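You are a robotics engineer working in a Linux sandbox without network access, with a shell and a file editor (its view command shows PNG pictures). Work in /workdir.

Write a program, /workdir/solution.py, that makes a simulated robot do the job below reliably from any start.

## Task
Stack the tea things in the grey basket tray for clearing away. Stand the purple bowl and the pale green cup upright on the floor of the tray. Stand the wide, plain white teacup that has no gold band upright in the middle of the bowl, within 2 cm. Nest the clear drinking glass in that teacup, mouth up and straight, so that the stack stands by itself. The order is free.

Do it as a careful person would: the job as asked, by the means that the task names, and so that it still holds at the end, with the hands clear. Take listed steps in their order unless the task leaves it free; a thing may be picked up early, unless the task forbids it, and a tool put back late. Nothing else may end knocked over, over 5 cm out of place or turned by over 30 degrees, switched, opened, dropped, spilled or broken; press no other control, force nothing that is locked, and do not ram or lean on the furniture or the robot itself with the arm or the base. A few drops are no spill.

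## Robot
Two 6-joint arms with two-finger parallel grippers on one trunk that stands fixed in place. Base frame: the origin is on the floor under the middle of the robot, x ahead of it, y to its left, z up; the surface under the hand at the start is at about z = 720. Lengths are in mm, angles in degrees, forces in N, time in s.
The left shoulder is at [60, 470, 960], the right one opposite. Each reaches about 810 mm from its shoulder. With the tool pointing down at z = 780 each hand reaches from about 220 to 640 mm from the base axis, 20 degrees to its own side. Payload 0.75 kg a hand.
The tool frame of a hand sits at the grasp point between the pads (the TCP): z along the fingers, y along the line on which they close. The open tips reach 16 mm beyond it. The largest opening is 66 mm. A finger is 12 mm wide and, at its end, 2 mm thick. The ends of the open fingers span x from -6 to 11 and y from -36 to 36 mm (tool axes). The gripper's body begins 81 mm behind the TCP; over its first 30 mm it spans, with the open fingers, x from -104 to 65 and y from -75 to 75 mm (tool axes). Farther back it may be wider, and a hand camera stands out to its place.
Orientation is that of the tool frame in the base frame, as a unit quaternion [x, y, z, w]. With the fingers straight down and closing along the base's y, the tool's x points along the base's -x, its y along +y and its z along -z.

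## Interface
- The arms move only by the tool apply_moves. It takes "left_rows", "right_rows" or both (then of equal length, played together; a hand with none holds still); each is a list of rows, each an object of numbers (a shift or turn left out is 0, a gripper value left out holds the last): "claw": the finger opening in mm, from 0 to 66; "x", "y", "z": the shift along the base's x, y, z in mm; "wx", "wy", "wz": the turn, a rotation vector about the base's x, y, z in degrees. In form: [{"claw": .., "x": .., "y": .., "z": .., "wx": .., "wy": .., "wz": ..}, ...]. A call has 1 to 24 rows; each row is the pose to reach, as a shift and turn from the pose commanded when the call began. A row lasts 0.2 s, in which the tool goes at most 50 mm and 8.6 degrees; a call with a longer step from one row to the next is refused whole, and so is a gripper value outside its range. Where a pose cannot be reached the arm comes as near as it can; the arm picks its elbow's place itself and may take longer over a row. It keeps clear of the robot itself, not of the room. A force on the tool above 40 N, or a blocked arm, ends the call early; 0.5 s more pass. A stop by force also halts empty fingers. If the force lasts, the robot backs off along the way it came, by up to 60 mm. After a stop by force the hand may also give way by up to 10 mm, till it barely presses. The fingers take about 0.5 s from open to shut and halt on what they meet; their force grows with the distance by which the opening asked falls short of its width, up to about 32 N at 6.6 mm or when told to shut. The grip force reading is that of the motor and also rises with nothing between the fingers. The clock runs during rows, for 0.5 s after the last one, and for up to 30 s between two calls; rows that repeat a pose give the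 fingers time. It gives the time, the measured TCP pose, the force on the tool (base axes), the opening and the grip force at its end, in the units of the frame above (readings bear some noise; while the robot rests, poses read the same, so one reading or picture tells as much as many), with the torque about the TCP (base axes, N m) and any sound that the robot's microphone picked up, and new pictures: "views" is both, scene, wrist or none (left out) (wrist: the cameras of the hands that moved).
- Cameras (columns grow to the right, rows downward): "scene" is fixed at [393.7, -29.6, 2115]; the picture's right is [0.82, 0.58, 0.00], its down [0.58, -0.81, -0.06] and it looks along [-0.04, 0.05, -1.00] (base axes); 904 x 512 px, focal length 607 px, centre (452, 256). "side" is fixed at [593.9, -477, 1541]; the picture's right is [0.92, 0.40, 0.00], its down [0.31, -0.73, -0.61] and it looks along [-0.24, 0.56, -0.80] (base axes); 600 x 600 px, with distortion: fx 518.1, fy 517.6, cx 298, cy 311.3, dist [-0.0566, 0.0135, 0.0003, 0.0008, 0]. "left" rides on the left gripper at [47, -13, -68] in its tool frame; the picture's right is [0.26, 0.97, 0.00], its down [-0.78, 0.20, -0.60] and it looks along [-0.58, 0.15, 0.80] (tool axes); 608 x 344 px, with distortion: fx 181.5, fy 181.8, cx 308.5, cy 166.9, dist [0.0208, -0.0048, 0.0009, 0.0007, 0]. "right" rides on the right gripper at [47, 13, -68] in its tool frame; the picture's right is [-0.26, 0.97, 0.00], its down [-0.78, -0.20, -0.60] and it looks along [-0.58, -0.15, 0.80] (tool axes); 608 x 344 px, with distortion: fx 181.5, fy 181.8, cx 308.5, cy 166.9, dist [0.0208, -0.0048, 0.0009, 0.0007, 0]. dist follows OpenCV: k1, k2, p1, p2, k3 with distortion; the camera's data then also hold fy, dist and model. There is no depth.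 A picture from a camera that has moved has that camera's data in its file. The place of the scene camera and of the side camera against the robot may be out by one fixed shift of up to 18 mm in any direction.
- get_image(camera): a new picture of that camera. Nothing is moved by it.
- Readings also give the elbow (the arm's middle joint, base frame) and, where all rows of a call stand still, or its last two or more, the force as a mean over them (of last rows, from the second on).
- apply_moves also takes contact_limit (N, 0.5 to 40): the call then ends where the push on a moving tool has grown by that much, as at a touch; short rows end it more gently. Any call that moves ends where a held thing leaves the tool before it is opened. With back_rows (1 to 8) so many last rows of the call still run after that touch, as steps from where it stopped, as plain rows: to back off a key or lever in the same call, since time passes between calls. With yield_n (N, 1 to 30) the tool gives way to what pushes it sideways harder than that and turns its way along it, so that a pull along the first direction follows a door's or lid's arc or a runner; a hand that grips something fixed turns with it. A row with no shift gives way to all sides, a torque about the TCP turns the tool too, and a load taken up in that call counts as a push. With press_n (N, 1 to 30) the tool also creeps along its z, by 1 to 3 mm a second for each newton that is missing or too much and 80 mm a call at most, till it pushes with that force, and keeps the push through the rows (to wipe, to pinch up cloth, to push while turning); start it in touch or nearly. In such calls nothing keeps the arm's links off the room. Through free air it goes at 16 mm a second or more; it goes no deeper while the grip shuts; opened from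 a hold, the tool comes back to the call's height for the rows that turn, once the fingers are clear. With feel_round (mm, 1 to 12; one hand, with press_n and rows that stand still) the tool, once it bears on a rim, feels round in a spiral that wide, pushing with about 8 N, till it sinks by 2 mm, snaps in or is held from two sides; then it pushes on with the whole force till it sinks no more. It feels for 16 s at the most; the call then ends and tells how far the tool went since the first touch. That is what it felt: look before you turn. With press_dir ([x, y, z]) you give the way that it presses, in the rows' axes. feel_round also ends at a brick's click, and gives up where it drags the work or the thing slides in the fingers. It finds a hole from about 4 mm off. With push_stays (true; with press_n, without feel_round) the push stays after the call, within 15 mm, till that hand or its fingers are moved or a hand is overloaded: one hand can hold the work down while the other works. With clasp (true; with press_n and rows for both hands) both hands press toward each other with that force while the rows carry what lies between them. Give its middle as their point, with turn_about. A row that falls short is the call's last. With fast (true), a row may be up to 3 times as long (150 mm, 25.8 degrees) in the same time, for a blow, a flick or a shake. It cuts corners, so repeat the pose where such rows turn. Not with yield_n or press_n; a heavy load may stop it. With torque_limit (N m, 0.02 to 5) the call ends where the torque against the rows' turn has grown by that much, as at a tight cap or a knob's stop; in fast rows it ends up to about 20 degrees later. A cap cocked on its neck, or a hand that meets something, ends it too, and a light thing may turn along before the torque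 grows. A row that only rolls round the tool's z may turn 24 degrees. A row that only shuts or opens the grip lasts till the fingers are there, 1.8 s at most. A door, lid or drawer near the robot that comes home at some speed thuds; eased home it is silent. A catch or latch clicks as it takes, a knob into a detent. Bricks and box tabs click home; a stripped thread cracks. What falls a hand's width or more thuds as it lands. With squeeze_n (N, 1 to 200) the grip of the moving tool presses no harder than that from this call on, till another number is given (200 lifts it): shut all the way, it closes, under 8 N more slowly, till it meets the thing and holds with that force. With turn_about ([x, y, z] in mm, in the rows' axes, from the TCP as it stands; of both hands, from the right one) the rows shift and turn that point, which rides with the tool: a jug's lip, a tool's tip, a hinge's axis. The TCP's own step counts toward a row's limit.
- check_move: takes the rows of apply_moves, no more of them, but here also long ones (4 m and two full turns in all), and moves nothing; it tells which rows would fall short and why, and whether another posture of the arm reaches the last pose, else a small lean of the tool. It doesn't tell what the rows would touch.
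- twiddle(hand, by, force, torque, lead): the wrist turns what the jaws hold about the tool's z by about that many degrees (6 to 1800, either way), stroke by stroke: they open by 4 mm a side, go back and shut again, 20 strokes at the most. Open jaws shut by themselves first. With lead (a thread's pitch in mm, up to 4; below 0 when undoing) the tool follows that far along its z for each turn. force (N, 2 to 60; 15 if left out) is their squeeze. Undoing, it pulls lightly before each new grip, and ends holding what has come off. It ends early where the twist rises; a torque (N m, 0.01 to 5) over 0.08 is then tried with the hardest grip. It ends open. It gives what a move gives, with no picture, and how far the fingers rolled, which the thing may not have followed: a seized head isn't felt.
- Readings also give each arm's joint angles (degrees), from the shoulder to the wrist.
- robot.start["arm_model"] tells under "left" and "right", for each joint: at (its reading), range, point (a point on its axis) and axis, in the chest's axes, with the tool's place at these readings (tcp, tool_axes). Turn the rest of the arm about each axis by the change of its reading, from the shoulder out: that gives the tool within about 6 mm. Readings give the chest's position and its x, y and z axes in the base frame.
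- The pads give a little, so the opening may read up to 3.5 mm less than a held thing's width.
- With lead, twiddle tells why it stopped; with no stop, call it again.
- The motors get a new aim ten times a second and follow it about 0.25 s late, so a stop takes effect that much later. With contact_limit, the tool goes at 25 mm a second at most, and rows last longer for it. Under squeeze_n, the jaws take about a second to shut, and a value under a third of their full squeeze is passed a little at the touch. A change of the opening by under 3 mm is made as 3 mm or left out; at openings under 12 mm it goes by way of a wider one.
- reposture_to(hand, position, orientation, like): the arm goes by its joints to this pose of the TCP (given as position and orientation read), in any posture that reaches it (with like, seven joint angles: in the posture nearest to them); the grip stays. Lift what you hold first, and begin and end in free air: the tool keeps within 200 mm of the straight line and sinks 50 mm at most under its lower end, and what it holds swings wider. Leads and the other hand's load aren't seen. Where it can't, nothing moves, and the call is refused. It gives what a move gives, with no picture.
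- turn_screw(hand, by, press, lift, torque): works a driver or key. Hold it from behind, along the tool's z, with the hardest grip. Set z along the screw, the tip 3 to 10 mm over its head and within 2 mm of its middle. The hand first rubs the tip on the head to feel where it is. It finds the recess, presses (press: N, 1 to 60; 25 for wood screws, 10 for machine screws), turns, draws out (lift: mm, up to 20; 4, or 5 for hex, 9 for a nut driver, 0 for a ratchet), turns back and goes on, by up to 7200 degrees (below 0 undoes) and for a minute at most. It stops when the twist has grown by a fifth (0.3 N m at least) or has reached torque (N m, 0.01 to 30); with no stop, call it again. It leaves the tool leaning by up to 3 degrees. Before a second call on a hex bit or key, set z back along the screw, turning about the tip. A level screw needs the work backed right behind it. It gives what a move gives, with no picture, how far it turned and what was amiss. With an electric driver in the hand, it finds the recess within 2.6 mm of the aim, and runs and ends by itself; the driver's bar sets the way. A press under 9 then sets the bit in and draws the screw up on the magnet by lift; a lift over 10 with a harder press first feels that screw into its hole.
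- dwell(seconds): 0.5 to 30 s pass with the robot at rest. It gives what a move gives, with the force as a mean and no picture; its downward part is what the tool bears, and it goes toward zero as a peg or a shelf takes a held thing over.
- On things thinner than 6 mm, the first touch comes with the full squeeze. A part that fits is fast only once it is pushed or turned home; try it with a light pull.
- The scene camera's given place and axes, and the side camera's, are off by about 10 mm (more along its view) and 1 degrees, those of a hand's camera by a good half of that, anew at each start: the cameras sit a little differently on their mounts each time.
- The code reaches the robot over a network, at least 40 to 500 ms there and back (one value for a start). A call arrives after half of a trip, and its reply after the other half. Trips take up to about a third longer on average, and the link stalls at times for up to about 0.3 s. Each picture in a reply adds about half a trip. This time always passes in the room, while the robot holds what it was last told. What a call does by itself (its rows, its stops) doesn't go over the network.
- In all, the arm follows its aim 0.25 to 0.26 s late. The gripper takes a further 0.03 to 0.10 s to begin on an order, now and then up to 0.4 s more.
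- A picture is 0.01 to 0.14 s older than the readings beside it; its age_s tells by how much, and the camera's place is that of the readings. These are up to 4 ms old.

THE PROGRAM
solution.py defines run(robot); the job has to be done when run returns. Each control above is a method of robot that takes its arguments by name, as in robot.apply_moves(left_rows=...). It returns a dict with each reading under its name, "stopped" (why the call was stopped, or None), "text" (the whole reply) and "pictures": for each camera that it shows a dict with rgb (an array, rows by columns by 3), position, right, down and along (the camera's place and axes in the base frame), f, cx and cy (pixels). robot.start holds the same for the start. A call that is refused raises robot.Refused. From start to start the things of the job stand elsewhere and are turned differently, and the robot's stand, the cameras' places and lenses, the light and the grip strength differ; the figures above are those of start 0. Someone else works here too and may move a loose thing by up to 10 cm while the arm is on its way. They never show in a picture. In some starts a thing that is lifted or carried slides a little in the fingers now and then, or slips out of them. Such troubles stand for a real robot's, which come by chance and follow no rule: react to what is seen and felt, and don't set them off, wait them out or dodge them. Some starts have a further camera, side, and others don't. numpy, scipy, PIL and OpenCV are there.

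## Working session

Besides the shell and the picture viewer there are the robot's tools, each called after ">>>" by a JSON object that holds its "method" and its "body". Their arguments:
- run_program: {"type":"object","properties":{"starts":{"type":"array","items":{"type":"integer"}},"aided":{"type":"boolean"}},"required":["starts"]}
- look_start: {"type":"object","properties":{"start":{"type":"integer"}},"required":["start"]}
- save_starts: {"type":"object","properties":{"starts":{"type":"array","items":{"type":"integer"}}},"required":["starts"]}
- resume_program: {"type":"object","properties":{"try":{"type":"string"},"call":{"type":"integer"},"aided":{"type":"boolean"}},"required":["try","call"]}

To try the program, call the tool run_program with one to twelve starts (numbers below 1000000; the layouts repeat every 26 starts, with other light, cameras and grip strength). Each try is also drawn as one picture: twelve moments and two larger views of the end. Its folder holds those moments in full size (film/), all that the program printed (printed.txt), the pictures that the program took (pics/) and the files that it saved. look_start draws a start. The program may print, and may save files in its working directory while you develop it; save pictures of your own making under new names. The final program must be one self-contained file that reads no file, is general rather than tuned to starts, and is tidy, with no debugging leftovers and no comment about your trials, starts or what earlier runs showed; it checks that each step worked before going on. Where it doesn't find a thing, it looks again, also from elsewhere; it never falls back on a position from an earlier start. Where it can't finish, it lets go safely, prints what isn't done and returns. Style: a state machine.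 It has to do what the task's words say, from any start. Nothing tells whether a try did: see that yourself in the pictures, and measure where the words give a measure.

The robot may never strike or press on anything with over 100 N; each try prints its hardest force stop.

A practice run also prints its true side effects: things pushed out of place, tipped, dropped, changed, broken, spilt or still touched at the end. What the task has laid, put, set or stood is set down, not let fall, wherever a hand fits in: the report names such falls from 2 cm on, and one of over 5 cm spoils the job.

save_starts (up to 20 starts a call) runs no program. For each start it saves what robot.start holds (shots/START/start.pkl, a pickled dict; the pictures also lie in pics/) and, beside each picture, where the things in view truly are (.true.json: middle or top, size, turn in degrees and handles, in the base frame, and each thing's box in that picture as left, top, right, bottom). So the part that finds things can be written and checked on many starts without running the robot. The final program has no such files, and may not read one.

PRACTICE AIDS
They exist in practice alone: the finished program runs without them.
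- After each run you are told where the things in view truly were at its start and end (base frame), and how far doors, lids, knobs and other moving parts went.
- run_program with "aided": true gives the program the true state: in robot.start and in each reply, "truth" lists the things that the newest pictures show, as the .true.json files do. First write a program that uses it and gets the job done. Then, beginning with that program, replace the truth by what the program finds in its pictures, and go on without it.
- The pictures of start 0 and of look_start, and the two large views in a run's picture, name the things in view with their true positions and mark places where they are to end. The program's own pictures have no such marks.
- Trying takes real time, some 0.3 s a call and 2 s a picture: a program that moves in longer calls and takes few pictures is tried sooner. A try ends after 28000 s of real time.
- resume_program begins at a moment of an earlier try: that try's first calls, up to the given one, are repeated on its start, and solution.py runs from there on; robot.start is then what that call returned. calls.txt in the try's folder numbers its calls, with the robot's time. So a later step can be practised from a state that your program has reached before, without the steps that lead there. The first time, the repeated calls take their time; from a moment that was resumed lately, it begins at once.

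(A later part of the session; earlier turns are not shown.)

View /workdir/v/a.png

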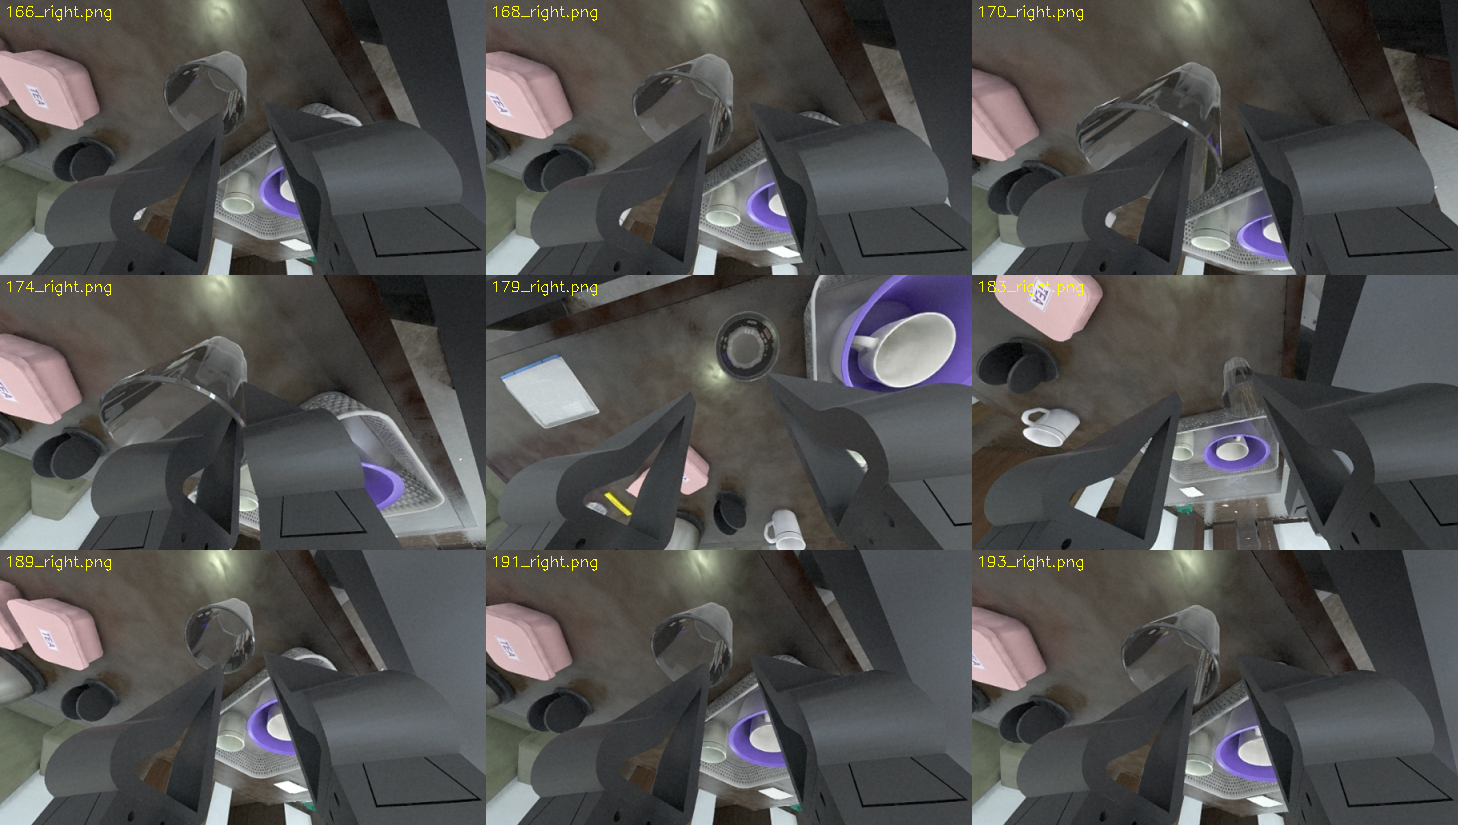

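>>> {"method": "run_program", "body": {"starts": [25,39,40,41,42,43,44,45,46,47,48,49], "aided": false}}

```text
start 25: the program ran to its end; ended at 335 s after 169 calls; force stops 0; side effects: none; picture: runs/024_start25/film.png
truly, at the start (base frame, mm): purple plastic bowl middle [271.0, 349.0, 760.0], turned -125.0 degrees; grey basket tray top [455.0, 13.0, 723.0], turned -88.0 degrees; gold-banded cup middle [435.0, -254.0, 755.0], turned -90.0 degrees; teacup middle [520.0, 228.0, 751.0], turned -90.0 degrees; purple tub top [271.0, 349.0, 724.0], turned -125.0 degrees; drinking glass middle [320.0, -240.0, 774.0], turned -90.0 degrees; teacup top [520.0, 240.0, 727.0], turned -90.0 degrees; grey basket tray middle [455.0, 13.0, 754.0], turned -88.0 degrees; paper napkin middle [627.0, 404.0, 725.0], its own corners [[582.0, 457.0, 724.0], [599.0, 340.0, 725.0], [672.0, 350.0, 725.0], [656.0, 467.0, 725.0]], 100% lying open; paper napkin middle [630.0, 407.0, 724.0], its own corners [[587.0, 462.0, 724.0], [599.0, 344.0, 724.0], [673.0, 352.0, 724.0], [660.0, 469.0, 724.0]], 100% lying open; paper napkin middle [636.0, 399.0, 724.0], its own corners [[599.0, 458.0, 724.0], [599.0, 340.0, 724.0], [673.0, 340.0, 724.0], [673.0, 458.0, 724.0]], 100% lying open; small paper scrap middle [654.0, -23.0, 721.0], its own corners [[649.0, -12.0, 721.0], [649.0, -34.0, 721.0], [659.0, -34.0, 721.0], [659.0, -12.0, 720.0]], 100% lying open; pink tea box lid middle [520.0, -405.0, 765.0], turned 25.0 degrees; pink tea box middle [520.0, -405.0, 743.0], turned 25.0 degrees
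truly, at the end (base frame, mm): purple plastic bowl middle [391.0, -4.0, 763.0], turned 99.0 degrees; grey basket tray top [455.0, 13.0, 723.0], turned -88.0 degrees; gold-banded cup middle [540.0, -45.0, 758.0], turned 53.0 degrees; teacup middle [392.0, -12.0, 758.0], turned -117.0 degrees; purple tub top [391.0, -4.0, 727.0], turned 99.0 degrees; drinking glass middle [397.0, -2.0, 793.0], turned 17.0 degrees; teacup top [397.0, -2.0, 734.0], turned -117.0 degrees; left zip lip middle [231.0, -595.0, 723.0], turned -86.0 degrees; clear zip bag middle [298.0, -650.0, 727.0]; middle zip lip middle [235.0, -655.0, 723.0], turned -86.0 degrees; pink tea box lid middle [520.0, -405.0, 765.0], turned 25.0 degrees; pink tea box middle [520.0, -405.0, 743.0], turned 25.0 degrees; pink sugar box lid middle [565.0, -500.0, 765.0], turned 28.0 degrees; right zip lip middle [239.0, -714.0, 723.0], turned -86.0 degrees; bag clip catch middle [505.0, -572.0, 725.0], turned to -0.0 degrees (shut 0.0, open 35.0); bag clip arm middle [482.0, -613.0, 725.0], turned to 0.0 degrees (shut 0.0, open 70.0)
truly, parts that move: bag clip catch turns from 0 (shut) to 35 (open) degrees: -0 at the start, -0 to -0 on the way, -0 at the end; bag clip arm turns from 0 (shut) to 70 (open) degrees: 0 at the start, 0 to 0 on the way, 0 at the end
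approach: the purple bowl is not where it was

start 39: the program ran to its end; ended at 309 s after 158 calls; force stops 0; side effects: none; picture: runs/024_start39/film.png
truly, at the start (base frame, mm): purple plastic bowl middle [294.0, 326.0, 760.0], turned 50.0 degrees; grey basket tray top [440.0, 0.0, 723.0], turned -90.0 degrees; gold-banded cup middle [435.0, -254.0, 755.0], turned -90.0 degrees; teacup middle [520.0, 228.0, 751.0], turned -90.0 degrees; purple tub top [294.0, 326.0, 724.0], turned 50.0 degrees; drinking glass middle [320.0, -240.0, 774.0], turned -90.0 degrees; teacup top [520.0, 240.0, 727.0], turned -90.0 degrees; grey basket tray middle [440.0, 0.0, 754.0], turned -90.0 degrees; small paper scrap middle [654.0, -23.0, 721.0], its own corners [[649.0, -12.0, 721.0], [649.0, -34.0, 721.0], [659.0, -34.0, 721.0], [659.0, -12.0, 720.0]], 100% lying open; pink tea box lid middle [520.0, -405.0, 765.0], turned 25.0 degrees
truly, at the end (base frame, mm): purple plastic bowl middle [378.0, -5.0, 763.0], turned -115.0 degrees; grey basket tray top [440.0, 0.0, 723.0], turned -90.0 degrees; gold-banded cup middle [526.0, -55.0, 758.0], turned 27.0 degrees; teacup middle [378.0, -15.0, 758.0], turned -118.0 degrees; purple tub top [378.0, -5.0, 727.0], turned -115.0 degrees; drinking glass middle [383.0, -4.0, 793.0], turned 2.0 degrees; teacup top [383.0, -4.0, 734.0], turned -118.0 degrees; left zip lip middle [231.0, -595.0, 723.0], turned -86.0 degrees; clear zip bag middle [298.0, -650.0, 727.0]; pink tea box lid middle [520.0, -405.0, 765.0], turned 25.0 degrees; middle zip lip middle [235.0, -655.0, 723.0], turned -86.0 degrees; pink tea box middle [520.0, -405.0, 743.0], turned 25.0 degrees; pink sugar box lid middle [565.0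, -500.0, 765.0], turned 28.0 degrees; right zip lip middle [239.0, -714.0, 723.0], turned -86.0 degrees; bag clip catch middle [505.0, -572.0, 725.0], turned to -0.0 degrees (shut 0.0, open 35.0); bag clip arm middle [482.0, -613.0, 725.0], turned to 0.0 degrees (shut 0.0, open 70.0)
truly, parts that move: bag clip catch turns from 0 (shut) to 35 (open) degrees: -0 at the start, -0 to -0 on the way, -0 at the end; bag clip arm turns from 0 (shut) to 70 (open) degrees: 0 at the start, 0 to 0 on the way, 0 at the end

start 40: the program ran to its end; ended at 298 s after 152 calls; force stops 0; side effects: none; picture: runs/024_start40/film.png
truly, at the start (base frame, mm): purple plastic bowl middle [306.0, 253.0, 760.0], turned 148.0 degrees; grey basket tray top [421.0, -46.0, 723.0], turned -85.0 degrees; gold-banded cup middle [435.0, -304.0, 755.0], turned -90.0 degrees; teacup middle [520.0, 178.0, 751.0], turned -90.0 degrees; purple tub top [306.0, 253.0, 724.0], turned 148.0 degrees; drinking glass middle [320.0, -290.0, 774.0], turned -90.0 degrees; teacup top [520.0, 190.0, 727.0], turned -90.0 degrees; grey basket tray middle [421.0, -46.0, 754.0], turned -85.0 degrees
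truly, at the end (base frame, mm): purple plastic bowl middle [358.0, -29.0, 763.0], turned 177.0 degrees; grey basket tray top [421.0, -46.0, 723.0], turned -85.0 degrees; gold-banded cup middle [504.0, -87.0, 758.0], turned 45.0 degrees; teacup middle [357.0, -37.0, 758.0], turned -133.0 degrees; purple tub top [358.0, -29.0, 727.0], turned 177.0 degrees; drinking glass middle [365.0, -28.0, 793.0], turned 17.0 degrees; teacup top [366.0, -29.0, 734.0], turned -133.0 degrees; pink tea box lid middle [520.0, -455.0, 765.0], turned 25.0 degrees; left zip lip middle [231.0, -645.0, 723.0], turned -86.0 degrees; pink tea box middle [520.0, -455.0, 743.0], turned 25.0 degrees; clear zip bag middle [298.0, -700.0, 727.0]; pink sugar box lid middle [565.0, -550.0, 765.0], turned 28.0 degrees; middle zip lip middle [235.0, -705.0, 723.0], turned -86.0 degrees; pink sugar box middle [565.0, -550.0, 743.0], turned 28.0 degrees; bag clip arm middle [482.0, -664.0, 725.0], turned to 0.0 degrees (shut 0.0, open 70.0); yellow bag clip middle [483.0, -669.0, 725.0], turned 62.0 degrees
truly, parts that move: bag clip arm turns from 0 (shut) to 70 (open) degrees: 0 at the start, 0 to 0 on the way, 0 at the end; bag clip catch turns from 0 (shut) to 35 (open) degrees: -0 at the start, -0 to -0 on the way, -0 at the end

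start 41: the program ran to its end; ended at 335 s after 154 calls; force stops 0; side effects: none; picture: runs/024_start41/film.png
truly, at the start (base frame, mm): purple plastic bowl middle [296.0, 297.0, 760.0], turned -150.0 degrees; grey basket tray top [440.0, 0.0, 723.0], turned -90.0 degrees; gold-banded cup middle [435.0, -254.0, 755.0], turned -90.0 degrees; teacup middle [520.0, 228.0, 751.0], turned -90.0 degrees; purple tub top [296.0, 297.0, 724.0], turned -150.0 degrees; drinking glass middle [320.0, -240.0, 774.0], turned -90.0 degrees; teacup top [520.0, 240.0, 727.0], turned -90.0 degrees; grey basket tray middle [440.0, 0.0, 754.0], turned -90.0 degrees
truly, at the end (base frame, mm): purple plastic bowl middle [376.0, -3.0, 763.0], turned 59.0 degrees; grey basket tray top [440.0, 0.0, 723.0], turned -90.0 degrees; gold-banded cup middle [527.0, -57.0, 758.0], turned 13.0 degrees; teacup middle [376.0, -12.0, 758.0], turned -116.0 degrees; purple tub top [376.0, -3.0, 727.0], turned 59.0 degrees; drinking glass middle [381.0, -1.0, 793.0], turned 15.0 degrees; teacup top [381.0, -1.0, 734.0], turned -116.0 degrees; left zip lip middle [231.0, -595.0, 723.0], turned -86.0 degrees; pink tea box lid middle [520.0, -405.0, 765.0], turned 25.0 degrees; clear zip bag middle [298.0, -650.0, 727.0]; middle zip lip middle [235.0, -655.0, 723.0], turned -86.0 degrees; pink tea box middle [520.0, -405.0, 743.0], turned 25.0 degrees; pink sugar box lid middle [565.0, -500.0, 765.0], turned 28.0 degrees; bag clip arm middle [482.0, -613.0, 725.0], turned to 0.0 degrees (shut 0.0, open 70.0); right zip lip middle [239.0, -714.0, 723.0], turned -86.0 degrees; yellow bag clip middle [483.0, -619.0, 725.0], turned 62.0 degrees
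truly, parts that move: bag clip arm turns from 0 (shut) to 70 (open) degrees: 0 at the start, 0 to 0 on the way, 0 at the end; bag clip catch turns from 0 (shut) to 35 (open) degrees: -0 at the start, -0 to -0 on the way, -0 at the end

start 42: the program ran to its end; ended at 285 s after 154 calls; force stops 0; side effects: none; picture: runs/024_start42/film.png
truly, at the start (base frame, mm): purple plastic bowl middle [291.0, 324.0, 760.0], turned -78.0 degrees; grey basket tray top [379.0, -23.0, 723.0], turned 98.0 degrees; gold-banded cup middle [435.0, -254.0, 755.0], turned -90.0 degrees; teacup middle [520.0, 228.0, 751.0], turned -90.0 degrees; purple tub top [291.0, 324.0, 724.0], turned -78.0 degrees; drinking glass middle [320.0, -240.0, 774.0], turned -90.0 degrees; teacup top [520.0, 240.0, 727.0], turned -90.0 degrees; grey basket tray middle [379.0, -23.0, 754.0], turned 98.0 degrees; paper napkin middle [627.0, 403.0, 725.0], its own corners [[582.0, 457.0, 724.0], [599.0, 340.0, 725.0], [672.0, 350.0, 725.0], [656.0, 467.0, 725.0]], 100% lying open; paper napkin middle [630.0, 407.0, 724.0], its own corners [[587.0, 461.0, 724.0], [599.0, 344.0, 724.0], [673.0, 352.0, 724.0], [661.0, 469.0, 724.0]], 100% lying open; paper napkin middle [636.0, 399.0, 724.0], its own corners [[600.0, 458.0, 724.0], [599.0, 340.0, 724.0], [673.0, 340.0, 724.0], [674.0, 458.0, 724.0]], 100% lying open
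truly, at the end (base frame, mm): purple plastic bowl middle [320.0, -14.0, 763.0], turned -48.0 degrees; grey basket tray top [379.0, -23.0, 723.0], turned 98.0 degrees; gold-banded cup middle [471.0, -60.0, 758.0], turned 44.0 degrees; teacup middle [323.0, -21.0, 758.0], turned -116.0 degrees; purple tub top [320.0, -14.0, 727.0], turned -48.0 degrees; drinking glass middle [328.0, -10.0, 793.0], turned -43.0 degrees; teacup top [328.0, -10.0, 734.0], turned -116.0 degrees; left zip lip middle [231.0, -595.0, 723.0], turned -86.0 degrees; clear zip bag middle [298.0, -650.0, 727.0]; middle zip lip middle [235.0, -655.0, 723.0], turned -86.0 degrees; pink tea box lid middle [520.0, -405.0, 765.0], turned 25.0 degrees; pink tea box middle [520.0, -405.0, 743.0], turned 25.0 degrees; pink sugar box lid middle [565.0, -500.0, 765.0], turned 28.0 degrees; right zip lip middle [239.0, -714.0, 723.0], turned -86.0 degrees; bag clip catch middle [505.0, -572.0, 725.0], turned to -0.0 degrees (shut 0.0, open 35.0); bag clip arm middle [482.0, -614.0, 725.0], turned to 0.0 degrees (shut 0.0, open 70.0)
truly, parts that move: bag clip catch turns from 0 (shut) to 35 (open) degrees: -0 at the start, -0 to -0 on the way, -0 at the end; bag clip arm turns from 0 (shut) to 70 (open) degrees: 0 at the start, 0 to 0 on the way, 0 at the end; kettle lid turns from 0 (shut) to 82 (open) degrees: -0 at the start, -0 to -0 on the way, -0 at the end

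start 43: the program ran to its end; ended at 372 s after 172 calls; force stops 0; side effects: none; picture: runs/024_start43/film.png
truly, at the start (base frame, mm): purple plastic bowl middle [312.0, 361.0, 760.0], turned 114.0 degrees; grey basket tray top [402.0, 52.0, 723.0], turned 91.0 degrees; gold-banded cup middle [435.0, -204.0, 755.0], turned -90.0 degrees; teacup middle [520.0, 278.0, 751.0], turned -90.0 degrees; purple tub top [312.0, 361.0, 724.0], turned 114.0 degrees; drinking glass middle [320.0, -190.0, 774.0], turned -90.0 degrees; teacup top [520.0, 290.0, 727.0], turned -90.0 degrees; grey basket tray middle [402.0, 52.0, 754.0], turned 91.0 degrees; small paper scrap middle [654.0, 27.0, 721.0], its own corners [[649.0, 38.0, 721.0], [649.0, 16.0, 721.0], [659.0, 16.0, 721.0], [659.0, 38.0, 720.0]], 100% lying open; pink tea box lid middle [520.0, -355.0, 765.0], turned 25.0 degrees; pink tea box middle [520.0, -355.0, 743.0], turned 25.0 degrees
truly, at the end (base frame, mm): purple plastic bowl middle [340.0, 32.0, 763.0], turned 116.0 degrees; grey basket tray top [402.0, 52.0, 723.0], turned 91.0 degrees; gold-banded cup middle [491.0, -7.0, 758.0], turned 35.0 degrees; teacup middle [343.0, 26.0, 758.0], turned -117.0 degrees; purple tub top [340.0, 32.0, 727.0], turned 116.0 degrees; drinking glass middle [348.0, 37.0, 793.0], turned -33.0 degrees; teacup top [348.0, 36.0, 734.0], turned -117.0 degrees; left zip lip middle [231.0, -545.0, 723.0], turned -86.0 degrees; clear zip bag middle [298.0, -600.0, 727.0]; middle zip lip middle [235.0, -605.0, 723.0], turned -86.0 degrees; pink tea box lid middle [520.0, -355.0, 765.0], turned 25.0 degrees; right zip lip middle [239.0, -664.0, 723.0], turned -86.0 degrees; bag clip arm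 middle [482.0, -563.0, 725.0], turned to 0.0 degrees (shut 0.0, open 70.0); bag clip catch middle [505.0, -522.0, 725.0], turned to -0.0 degrees (shut 0.0, open 35.0); yellow bag clip middle [483.0, -569.0, 725.0], turned 62.0 degrees; pink sugar box lid middle [565.0, -450.0, 765.0], turned 28.0 degrees
truly, parts that move: bag clip catch turns from 0 (shut) to 35 (open) degrees: -0 at the start, -0 to -0 on the way, -0 at the end; bag clip arm turns from 0 (shut) to 70 (open) degrees: 0 at the start, 0 to 0 on the way, 0 at the end
approach: the white teacup is not where it was

start 44: the program ran to its end; ended at 406 s after 199 calls; force stops 0; side effects: glass tipped; picture: runs/024_start44/film.png
truly, at the start (base frame, mm): purple plastic bowl middle [282.0, 353.0, 760.0], turned -127.0 degrees; grey basket tray top [403.0, -18.0, 723.0], turned -85.0 degrees; gold-banded cup middle [435.0, -254.0, 755.0], turned -90.0 degrees; teacup middle [520.0, 228.0, 751.0], turned -90.0 degrees; purple tub top [282.0, 353.0, 724.0], turned -127.0 degrees; drinking glass middle [320.0, -240.0, 774.0], turned -90.0 degrees; teacup top [520.0, 240.0, 727.0], turned -90.0 degrees; grey basket tray middle [403.0, -18.0, 754.0], turned -85.0 degrees; small paper scrap middle [654.0, -23.0, 721.0], its own corners [[649.0, -12.0, 721.0], [649.0, -34.0, 721.0], [659.0, -34.0, 721.0], [659.0, -12.0, 720.0]], 100% lying open; pink tea box lid middle [520.0, -405.0, 765.0], turned 25.0 degrees; paper napkin middle [627.0, 403.0, 725.0], its own corners [[582.0, 457.0, 724.0], [599.0, 340.0, 725.0], [672.0, 350.0, 725.0], [656.0, 467.0, 725.0]], 100% lying open; paper napkin middle [630.0, 407.0, 724.0], its own corners [[587.0, 461.0, 724.0], [599.0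, 344.0, 724.0], [673.0, 352.0, 724.0], [661.0, 469.0, 724.0]], 100% lying open; paper napkin middle [636.0, 399.0, 724.0], its own corners [[600.0, 458.0, 724.0], [599.0, 340.0, 724.0], [673.0, 340.0, 724.0], [674.0, 458.0, 724.0]], 100% lying open
truly, at the end (base frame, mm): purple plastic bowl middle [341.0, -6.0, 763.0], turned -86.0 degrees; grey basket tray top [403.0, -18.0, 723.0], turned -85.0 degrees; gold-banded cup middle [486.0, -64.0, 758.0], turned 34.0 degrees; teacup middle [343.0, -14.0, 758.0], turned -118.0 degrees; purple tub top [341.0, -6.0, 727.0], turned -86.0 degrees; drinking glass middle [256.0, -328.0, 751.0], turned 130.0 degrees; teacup top [349.0, -3.0, 734.0], turned -118.0 degrees; left zip lip middle [231.0, -595.0, 723.0], turned -86.0 degrees; pink tea box lid middle [520.0, -405.0, 765.0], turned 25.0 degrees; clear zip bag middle [298.0, -650.0, 727.0]; middle zip lip middle [235.0, -655.0, 723.0], turned -86.0 degrees; pink tea box middle [520.0, -405.0, 743.0], turned 25.0 degrees; pink sugar box lid middle [565.0, -500.0, 765.0], turned 28.0 degrees; bag clip catch middle [505.0, -572.0, 725.0], turned to -0.0 degrees (shut 0.0, open 35.0); bag clip arm middle [482.0, -614.0, 725.0], turned to 0.0 degrees (shut 0.0, open 70.0); right zip lip middle [239.0, -714.0, 723.0], turned -86.0 degrees
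truly, parts that move: bag clip catch turns from 0 (shut) to 35 (open) degrees: -0 at the start, -0 to -0 on the way, -0 at the end; bag clip arm turns from 0 (shut) to 70 (open) degrees: 0 at the start, 0 to 0 on the way, 0 at the end
approach: the drinking glass is not where it was
carry: the right arm was stopped: stopped in row 11 (right hand): the held thing left the tool; the commanded pose is now the measured one
approach: the drinking glass is not where it was
approach: the drinking glass is not where it was
approach: no grip on the drinking glass will do
approach: no grip on the drinking glass will do
approach: no grip on the drinking glass will do
Not done: the drinking glass does not stand in the white teacup.

start 45: the program ran to its end; ended at 344 s after 175 calls; force stops 1, the hardest at 40 N; side effects: none; picture: runs/024_start45/film.png
truly, at the start (base frame, mm): purple plastic bowl middle [302.0, 379.0, 760.0], turned 95.0 degrees; grey basket tray top [440.0, 0.0, 723.0], turned -90.0 degrees; gold-banded cup middle [435.0, -254.0, 755.0], turned -90.0 degrees; teacup middle [520.0, 228.0, 751.0], turned -90.0 degrees; purple tub top [302.0, 379.0, 724.0], turned 95.0 degrees; drinking glass middle [320.0, -240.0, 774.0], turned -90.0 degrees; teacup top [520.0, 240.0, 727.0], turned -90.0 degrees; grey basket tray middle [440.0, 0.0, 754.0], turned -90.0 degrees; paper napkin middle [627.0, 403.0, 725.0], its own corners [[582.0, 457.0, 724.0], [599.0, 340.0, 725.0], [672.0, 350.0, 725.0], [656.0, 467.0, 725.0]], 100% lying open; paper napkin middle [630.0, 407.0, 724.0], its own corners [[587.0, 461.0, 724.0], [599.0, 344.0, 724.0], [673.0, 352.0, 724.0], [661.0, 469.0, 724.0]], 100% lying open; paper napkin middle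 [636.0, 399.0, 724.0], its own corners [[600.0, 458.0, 724.0], [599.0, 340.0, 724.0], [673.0, 340.0, 724.0], [674.0, 458.0, 724.0]], 100% lying open
truly, at the end (base frame, mm): purple plastic bowl middle [374.0, -5.0, 763.0], turned -84.0 degrees; grey basket tray top [440.0, 0.0, 723.0], turned -90.0 degrees; gold-banded cup middle [522.0, -59.0, 758.0], turned 17.0 degrees; teacup middle [372.0, -13.0, 758.0], turned -117.0 degrees; purple tub top [374.0, -5.0, 727.0], turned -84.0 degrees; drinking glass middle [377.0, -1.0, 793.0], turned 3.0 degrees; teacup top [377.0, -2.0, 734.0], turned -117.0 degrees; left zip lip middle [231.0, -595.0, 723.0], turned -86.0 degrees; clear zip bag middle [298.0, -650.0, 727.0]; pink tea box lid middle [520.0, -405.0, 765.0], turned 25.0 degrees; middle zip lip middle [235.0, -655.0, 723.0], turned -86.0 degrees; pink tea box middle [520.0, -405.0, 743.0], turned 25.0 degrees; pink sugar box lid middle [565.0, -500.0, 765.0], turned 28.0 degrees; right zip lip middle [239.0, -714.0, 723.0], turned -86.0 degrees; bag clip catch middle [505.0, -572.0, 725.0], turned to -0.0 degrees (shut 0.0, open 35.0); bag clip arm middle [482.0, -614.0, 725.0], turned to 0.0 degrees (shut 0.0, open 70.0)
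truly, parts that move: bag clip arm turns from 0 (shut) to 70 (open) degrees: 0 at the start, 0 to 0 on the way, 0 at the end; bag clip catch turns from 0 (shut) to 35 (open) degrees: -0 at the start, -0 to -0 on the way, -0 at the end
calibrate: the right arm was stopped: stopped in row 19 (right hand): the force on the tool passed its limit at 40 N (the readings are from after the stop); the commanded pose is now the measured one

start 46: the program ran to its end; ended at 318 s after 165 calls; force stops 0; side effects: none; picture: runs/024_start46/film.png
truly, at the start (base frame, mm): purple plastic bowl middle [290.0, 263.0, 760.0], turned -8.0 degrees; grey basket tray top [440.0, 0.0, 723.0], turned -90.0 degrees; gold-banded cup middle [435.0, -254.0, 755.0], turned -90.0 degrees; teacup middle [520.0, 228.0, 751.0], turned -90.0 degrees; purple tub top [290.0, 263.0, 724.0], turned -8.0 degrees; drinking glass middle [320.0, -240.0, 774.0], turned -90.0 degrees; teacup top [520.0, 240.0, 727.0], turned -90.0 degrees; grey basket tray middle [440.0, 0.0, 754.0], turned -90.0 degrees; paper napkin middle [627.0, 403.0, 725.0], its own corners [[582.0, 457.0, 724.0], [599.0, 340.0, 725.0], [672.0, 350.0, 725.0], [656.0, 467.0, 725.0]], 100% lying open; paper napkin middle [630.0, 407.0, 724.0], its own corners [[587.0, 461.0, 724.0], [599.0, 344.0, 724.0], [673.0, 352.0, 724.0], [661.0, 469.0, 724.0]], 100% lying open; paper napkin middle [636.0, 399.0, 724.0], its own corners [[600.0, 458.0, 724.0], [599.0, 340.0, 724.0], [673.0, 340.0, 724.0], [674.0, 458.0, 724.0]], 100% lying open
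truly, at the end (base frame, mm): purple plastic bowl middle [377.0, -4.0, 763.0], turned -127.0 degrees; grey basket tray top [440.0, 0.0, 723.0], turned -90.0 degrees; gold-banded cup middle [527.0, -66.0, 758.0], turned 2.0 degrees; teacup middle [379.0, -13.0, 758.0], turned -117.0 degrees; purple tub top [377.0, -4.0, 727.0], turned -127.0 degrees; drinking glass middle [385.0, -2.0, 793.0], turned 17.0 degrees; teacup top [384.0, -2.0, 734.0], turned -117.0 degrees; left zip lip middle [231.0, -595.0, 723.0], turned -86.0 degrees; clear zip bag middle [298.0, -650.0, 727.0]; middle zip lip middle [235.0, -655.0, 723.0], turned -86.0 degrees; pink tea box lid middle [520.0, -405.0, 765.0], turned 25.0 degrees; pink tea box middle [520.0, -405.0, 743.0], turned 25.0 degrees; pink sugar box lid middle [565.0, -500.0, 765.0], turned 28.0 degrees; right zip lip middle [239.0, -714.0, 723.0], turned -86.0 degrees; bag clip catch middle [505.0, -572.0, 725.0], turned to -0.0 degrees (shut 0.0, open 35.0); bag clip arm middle [482.0, -614.0, 725.0], turned to 0.0 degrees (shut 0.0, open 70.0)
truly, parts that move: bag clip arm turns from 0 (shut) to 70 (open) degrees: 0 at the start, 0 to 0 on the way, 0 at the end; bag clip catch turns from 0 (shut) to 35 (open) degrees: -0 at the start, -0 to -0 on the way, -0 at the end
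approach: the purple bowl is not where it was

start 47: the program ran to its end; ended at 329 s after 171 calls; force stops 0; side effects: none; picture: runs/024_start47/film.png
truly, at the start (base frame, mm): purple plastic bowl middle [349.0, 276.0, 760.0], turned 6.0 degrees; grey basket tray top [440.0, 0.0, 723.0], turned -90.0 degrees; gold-banded cup middle [435.0, -254.0, 755.0], turned -90.0 degrees; teacup middle [520.0, 228.0, 751.0], turned -90.0 degrees; purple tub top [349.0, 276.0, 724.0], turned 6.0 degrees; drinking glass middle [320.0, -240.0, 774.0], turned -90.0 degrees; teacup top [520.0, 240.0, 727.0], turned -90.0 degrees; grey basket tray middle [440.0, 0.0, 754.0], turned -90.0 degrees
truly, at the end (base frame, mm): purple plastic bowl middle [376.0, 3.0, 763.0], turned -115.0 degrees; grey basket tray top [440.0, 0.0, 723.0], turned -90.0 degrees; gold-banded cup middle [521.0, -62.0, 758.0], turned 18.0 degrees; teacup middle [379.0, -7.0, 758.0], turned -120.0 degrees; purple tub top [376.0, 3.0, 727.0], turned -115.0 degrees; drinking glass middle [384.0, 4.0, 793.0], turned 16.0 degrees; teacup top [385.0, 4.0, 734.0], turned -120.0 degrees; left zip lip middle [231.0, -595.0, 723.0], turned -86.0 degrees; pink tea box lid middle [520.0, -405.0, 765.0], turned 25.0 degrees; clear zip bag middle [298.0, -650.0, 727.0]; middle zip lip middle [235.0, -655.0, 723.0], turned -86.0 degrees; pink tea box middle [520.0, -405.0, 743.0], turned 25.0 degrees; pink sugar box lid middle [565.0, -500.0, 765.0], turned 28.0 degrees; bag clip catch middle [505.0, -572.0, 725.0], turned to -0.0 degrees (shut 0.0, open 35.0); bag clip arm middle [482.0, -613.0, 725.0], turned to 0.0 degrees (shut 0.0, open 70.0); right zip lip middle [239.0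, -714.0, 723.0], turned -86.0 degrees
truly, parts that move: bag clip catch turns from 0 (shut) to 35 (open) degrees: -0 at the start, -0 to -0 on the way, -0 at the end; bag clip arm turns from 0 (shut) to 70 (open) degrees: 0 at the start, 0 to 0 on the way, 0 at the end
approach: the white teacup is not where it was

start 48: the program ran to its end; ended at 397 s after 169 calls; force stops 0; side effects: none; picture: runs/024_start48/film.png
truly, at the start (base frame, mm): purple plastic bowl middle [361.0, 234.0, 760.0], turned -96.0 degrees; grey basket tray top [449.0, -35.0, 723.0], turned 96.0 degrees; gold-banded cup middle [435.0, -254.0, 755.0], turned -90.0 degrees; teacup middle [520.0, 228.0, 751.0], turned -90.0 degrees; purple tub top [361.0, 234.0, 724.0], turned -96.0 degrees; drinking glass middle [320.0, -240.0, 774.0], turned -90.0 degrees; teacup top [520.0, 240.0, 727.0], turned -90.0 degrees; paper napkin middle [627.0, 403.0, 725.0], its own corners [[582.0, 457.0, 724.0], [599.0, 340.0, 725.0], [672.0, 350.0, 725.0], [656.0, 467.0, 725.0]], 100% lying open; paper napkin middle [630.0, 407.0, 724.0], its own corners [[587.0, 461.0, 724.0], [599.0, 344.0, 724.0], [673.0, 352.0, 724.0], [661.0, 469.0, 724.0]], 100% lying open; paper napkin middle [636.0, 399.0, 724.0], its own corners [[600.0, 458.0, 724.0], [599.0, 340.0, 724.0], [673.0, 340.0, 724.0], [674.0, 458.0, 724.0]], 100% lying open; grey basket tray middle [449.0, -35.0, 754.0], turned 96.0 degrees
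truly, at the end (base frame, mm): purple plastic bowl middle [383.0, -18.0, 763.0], turned -52.0 degrees; grey basket tray top [449.0, -35.0, 723.0], turned 96.0 degrees; gold-banded cup middle [518.0, -74.0, 758.0], turned 82.0 degrees; teacup middle [381.0, -30.0, 758.0], turned -133.0 degrees; purple tub top [383.0, -18.0, 727.0], turned -52.0 degrees; drinking glass middle [390.0, -20.0, 793.0], turned 21.0 degrees; teacup top [389.0, -21.0, 734.0], turned -133.0 degrees; left zip lip middle [231.0, -595.0, 723.0], turned -86.0 degrees; pink tea box lid middle [520.0, -405.0, 765.0], turned 25.0 degrees; clear zip bag middle [298.0, -650.0, 727.0]; middle zip lip middle [235.0, -655.0, 723.0], turned -86.0 degrees; pink tea box middle [520.0, -405.0, 743.0], turned 25.0 degrees; pink sugar box lid middle [565.0, -500.0, 765.0], turned 28.0 degrees; bag clip arm middle [482.0, -614.0, 725.0], turned to 0.0 degrees (shut 0.0, open 70.0); right zip lip middle [239.0, -714.0, 723.0], turned -86.0 degrees; yellow bag clip middle [483.0, -619.0, 725.0], turned 62.0 degrees
truly, parts that move: bag clip arm turns from 0 (shut) to 70 (open) degrees: 0 at the start, 0 to 0 on the way, 0 at the end; bag clip catch turns from 0 (shut) to 35 (open) degrees: -0 at the start, -0 to -0 on the way, -0 at the end
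approach: the purple bowl is not where it was

start 49: the program ran to its end; ended at 314 s after 152 calls; force stops 0; side effects: none; picture: runs/024_start49/film.png
truly, at the start (base frame, mm): purple plastic bowl middle [324.0, 368.0, 760.0], turned -151.0 degrees; grey basket tray top [467.0, -37.0, 723.0], turned -91.0 degrees; gold-banded cup middle [435.0, -254.0, 755.0], turned -90.0 degrees; teacup middle [520.0, 228.0, 751.0], turned -90.0 degrees; purple tub top [324.0, 368.0, 724.0], turned -151.0 degrees; drinking glass middle [320.0, -240.0, 774.0], turned -90.0 degrees; teacup top [520.0, 240.0, 727.0], turned -90.0 degrees; grey basket tray middle [467.0, -37.0, 754.0], turned -91.0 degrees; small paper scrap middle [654.0, -23.0, 721.0], its own corners [[649.0, -12.0, 721.0], [649.0, -34.0, 721.0], [659.0, -34.0, 721.0], [659.0, -12.0, 720.0]], 100% lying open; pink tea box lid middle [520.0, -405.0, 765.0], turned 25.0 degrees; paper napkin middle [627.0, 403.0, 725.0], its own corners [[582.0, 457.0, 724.0], [599.0, 340.0, 725.0], [672.0, 350.0, 725.0], [656.0, 467.0, 725.0]], 100% lying open; paper napkin middle [630.0, 407.0, 724.0], its own corners [[587.0, 461.0, 724.0], [599.0, 344.0, 724.0], [673.0, 352.0, 724.0], [661.0, 469.0, 724.0]], 100% lying open; paper napkin middle [636.0, 399.0, 724.0], its own corners [[600.0, 458.0, 724.0], [599.0, 340.0, 724.0], [673.0, 340.0, 724.0], [674.0, 458.0, 724.0]], 100% lying open
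truly, at the end (base frame, mm): purple plastic bowl middle [403.0, -9.0, 763.0], turned 58.0 degrees; grey basket tray top [467.0, -37.0, 723.0], turned -91.0 degrees; gold-banded cup middle [524.0, -82.0, 758.0], turned 75.0 degrees; teacup middle [402.0, -18.0, 758.0], turned -131.0 degrees; purple tub top [403.0, -9.0, 727.0], turned 58.0 degrees; drinking glass middle [410.0, -9.0, 793.0], turned 28.0 degrees; teacup top [410.0, -9.0, 734.0], turned -131.0 degrees; left zip lip middle [231.0, -595.0, 723.0], turned -86.0 degrees; pink tea box lid middle [520.0, -405.0, 765.0], turned 25.0 degrees; clear zip bag middle [298.0, -650.0, 727.0]; middle zip lip middle [235.0, -655.0, 723.0], turned -86.0 degrees; pink tea box middle [520.0, -405.0, 743.0], turned 25.0 degrees; pink sugar box lid middle [565.0, -500.0, 765.0], turned 28.0 degrees; right zip lip middle [239.0, -714.0, 723.0], turned -86.0 degrees; yellow bag clip middle [483.0, -619.0, 725.0], turned 62.0 degrees; pink sugar box middle [565.0, -500.0, 743.0], turned 28.0 degrees
truly, parts that move: bag clip catch turns from 0 (shut) to 35 (open) degrees: -0 at the start, -0 to -0 on the way, -0 at the end; bag clip arm turns from 0 (shut) to 70 (open) degrees: 0 at the start, 0 to 0 on the way, 0 at the end
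```

```bash
cd /workdir; md5sum solution.py; ls runs | tail -15; ls runs/024_start44 runs/024_start45; cat runs/024_start44/printed.txt; cat runs/024_start45/printed.txt; wc -l solution.py src/*
```

```text
4bd7ee32a3b5d6f1aef5f27e2b3f6c32  solution.py
023_start23
023_start24
024_start25
024_start39
024_start40
024_start41
024_start42
024_start43
024_start44
024_start45
024_start46
024_start47
024_start48
024_start49
rep
runs/024_start44:
calls.txt
film
film.png
pics
printed.txt
solution.py

runs/024_start45:
calls.txt
film
film.png
pics
printed.txt
solution.py
approach: the drinking glass is not where it was
carry: the right arm was stopped: stopped in row 11 (right hand): the held thing left the tool; the commanded pose is now the measured one
approach: the drinking glass is not where it was
approach: the drinking glass is not where it was
approach: no grip on the drinking glass will do
approach: no grip on the drinking glass will do
approach: no grip on the drinking glass will do
Not done: the drinking glass does not stand in the white teacup.
calibrate: the right arm was stopped: stopped in row 19 (right hand): the force on the tool passed its limit at 40 N (the readings are from after the stop); the commanded pose is now the measured one
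  1558 solution.py
   174 src/p1_geometry.py
   104 src/p2_shapes.py
   301 src/p3_vision.py
    88 src/p4_scan.py
   169 src/p5_arm.py
   248 src/p6_world.py
   143 src/p7_plan.py
   331 src/p8_job.py
  3116 total
```

```bash
cd /workdir; cat runs/024_start44/calls.txt | cut -c1-220 | tail -90
```

```text
110 210.1 s get_image
111 212.1 s apply_moves
112 212.2 s get_image
113 215.0 s apply_moves
114 217.2 s apply_moves
115 219.9 s apply_moves
116 220.0 s get_image
117 222.4 s apply_moves
118 226.0 s apply_moves
119 229.6 s apply_moves
120 229.6 s get_image
121 229.8 s get_image
122 234.4 s apply_moves
123 234.4 s get_image
124 237.5 s apply_moves
125 239.5 s apply_moves
126 239.6 s get_image
127 243.1 s apply_moves
128 246.5 s apply_moves
129 246.5 s get_image
130 249.8 s apply_moves
131 252.9 s apply_moves
132 253.0 s get_image
133 253.2 s get_image
134 257.8 s apply_moves
135 257.9 s get_image
136 259.8 s apply_moves
137 259.9 s get_image
138 261.8 s apply_moves
139 261.8 s get_image
140 264.7 s apply_moves
141 264.8 s get_image
142 266.4 s apply_moves
143 268.6 s apply_moves
144 268.7 s get_image
145 272.4 s apply_moves
146 273.5 s dwell
147 276.3 s apply_moves
148 277.6 s apply_moves
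149 277.7 s get_image
150 281.3 s apply_moves
151 284.7 s apply_moves
152 284.7 s get_image
153 290.0 s apply_moves
154 290.1 s get_image
155 290.2 s get_image
156 296.7 s apply_moves
157 296.7 s get_image
158 300.2 s apply_moves
159 303.9 s apply_moves
160 304.0 s get_image
161 307.5 s apply_moves
162 316.1 s apply_moves
163 316.2 s get_image
164 319.2 s apply_moves
165 324.2 s apply_moves
166 324.3 s get_image
167 327.8 s apply_moves
168 331.2 s apply_moves
169 331.2 s get_image
170 335.5 s apply_moves
171 335.6 s get_image
172 335.7 s get_image
173 342.3 s apply_moves
174 342.4 s get_image
175 345.9 s apply_moves
176 351.5 s apply_moves
177 351.5 s get_image
178 354.6 s apply_moves
179 358.4 s apply_moves
180 358.5 s get_image
181 362.0 s apply_moves
182 365.4 s apply_moves
183 365.4 s get_image
184 369.1 s apply_moves
185 372.6 s apply_moves
186 372.7 s get_image
187 372.9 s get_image
188 379.5 s apply_moves
189 379.7 s get_image
190 383.2 s apply_moves
191 387.4 s apply_moves
192 387.4 s get_image
193 390.9 s apply_moves
194 396.2 s get_image
195 396.5 s get_image
196 401.0 s get_image
197 401.2 s get_image
198 405.7 s get_image
199 405.9 s get_image
```

```bash
cd /workdir; cat runs/024_start45/calls.txt | cut -c1-260 | head -50
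```

```text
1 3.2 s apply_moves
2 8.4 s apply_moves
3 8.5 s get_image
4 15.2 s apply_moves
5 15.3 s get_image
6 18.5 s apply_moves
7 18.6 s get_image
8 23.5 s apply_moves
9 28.4 s apply_moves
10 28.5 s get_image
11 32.6 s apply_moves
12 32.7 s get_image
13 36.2 s apply_moves
14 39.6 s apply_moves
15 44.6 s apply_moves
16 44.7 s get_image
17 47.7 s apply_moves
18 47.8 s get_image
19 52.1 s apply_moves
20 53.2 s dwell
21 56.6 s apply_moves
22 60.0 s apply_moves
23 60.1 s get_image
24 66.8 s apply_moves
25 66.9 s get_image
26 70.1 s apply_moves
27 70.2 s get_image
28 75.2 s apply_moves
29 80.0 s apply_moves
30 80.0 s get_image
31 84.2 s apply_moves
32 84.2 s get_image
33 87.8 s apply_moves
34 91.3 s apply_moves
35 96.3 s apply_moves
36 96.4 s get_image
37 99.4 s apply_moves
38 99.5 s get_image
39 104.4 s apply_moves
40 109.2 s apply_moves
41 109.3 s get_image
42 113.4 s apply_moves
43 113.5 s get_image
44 116.8 s apply_moves
45 120.0 s apply_moves
46 120.1 s get_image
47 120.3 s get_image
48 126.6 s apply_moves
49 126.7 s get_image
50 128.6 s apply_moves
```

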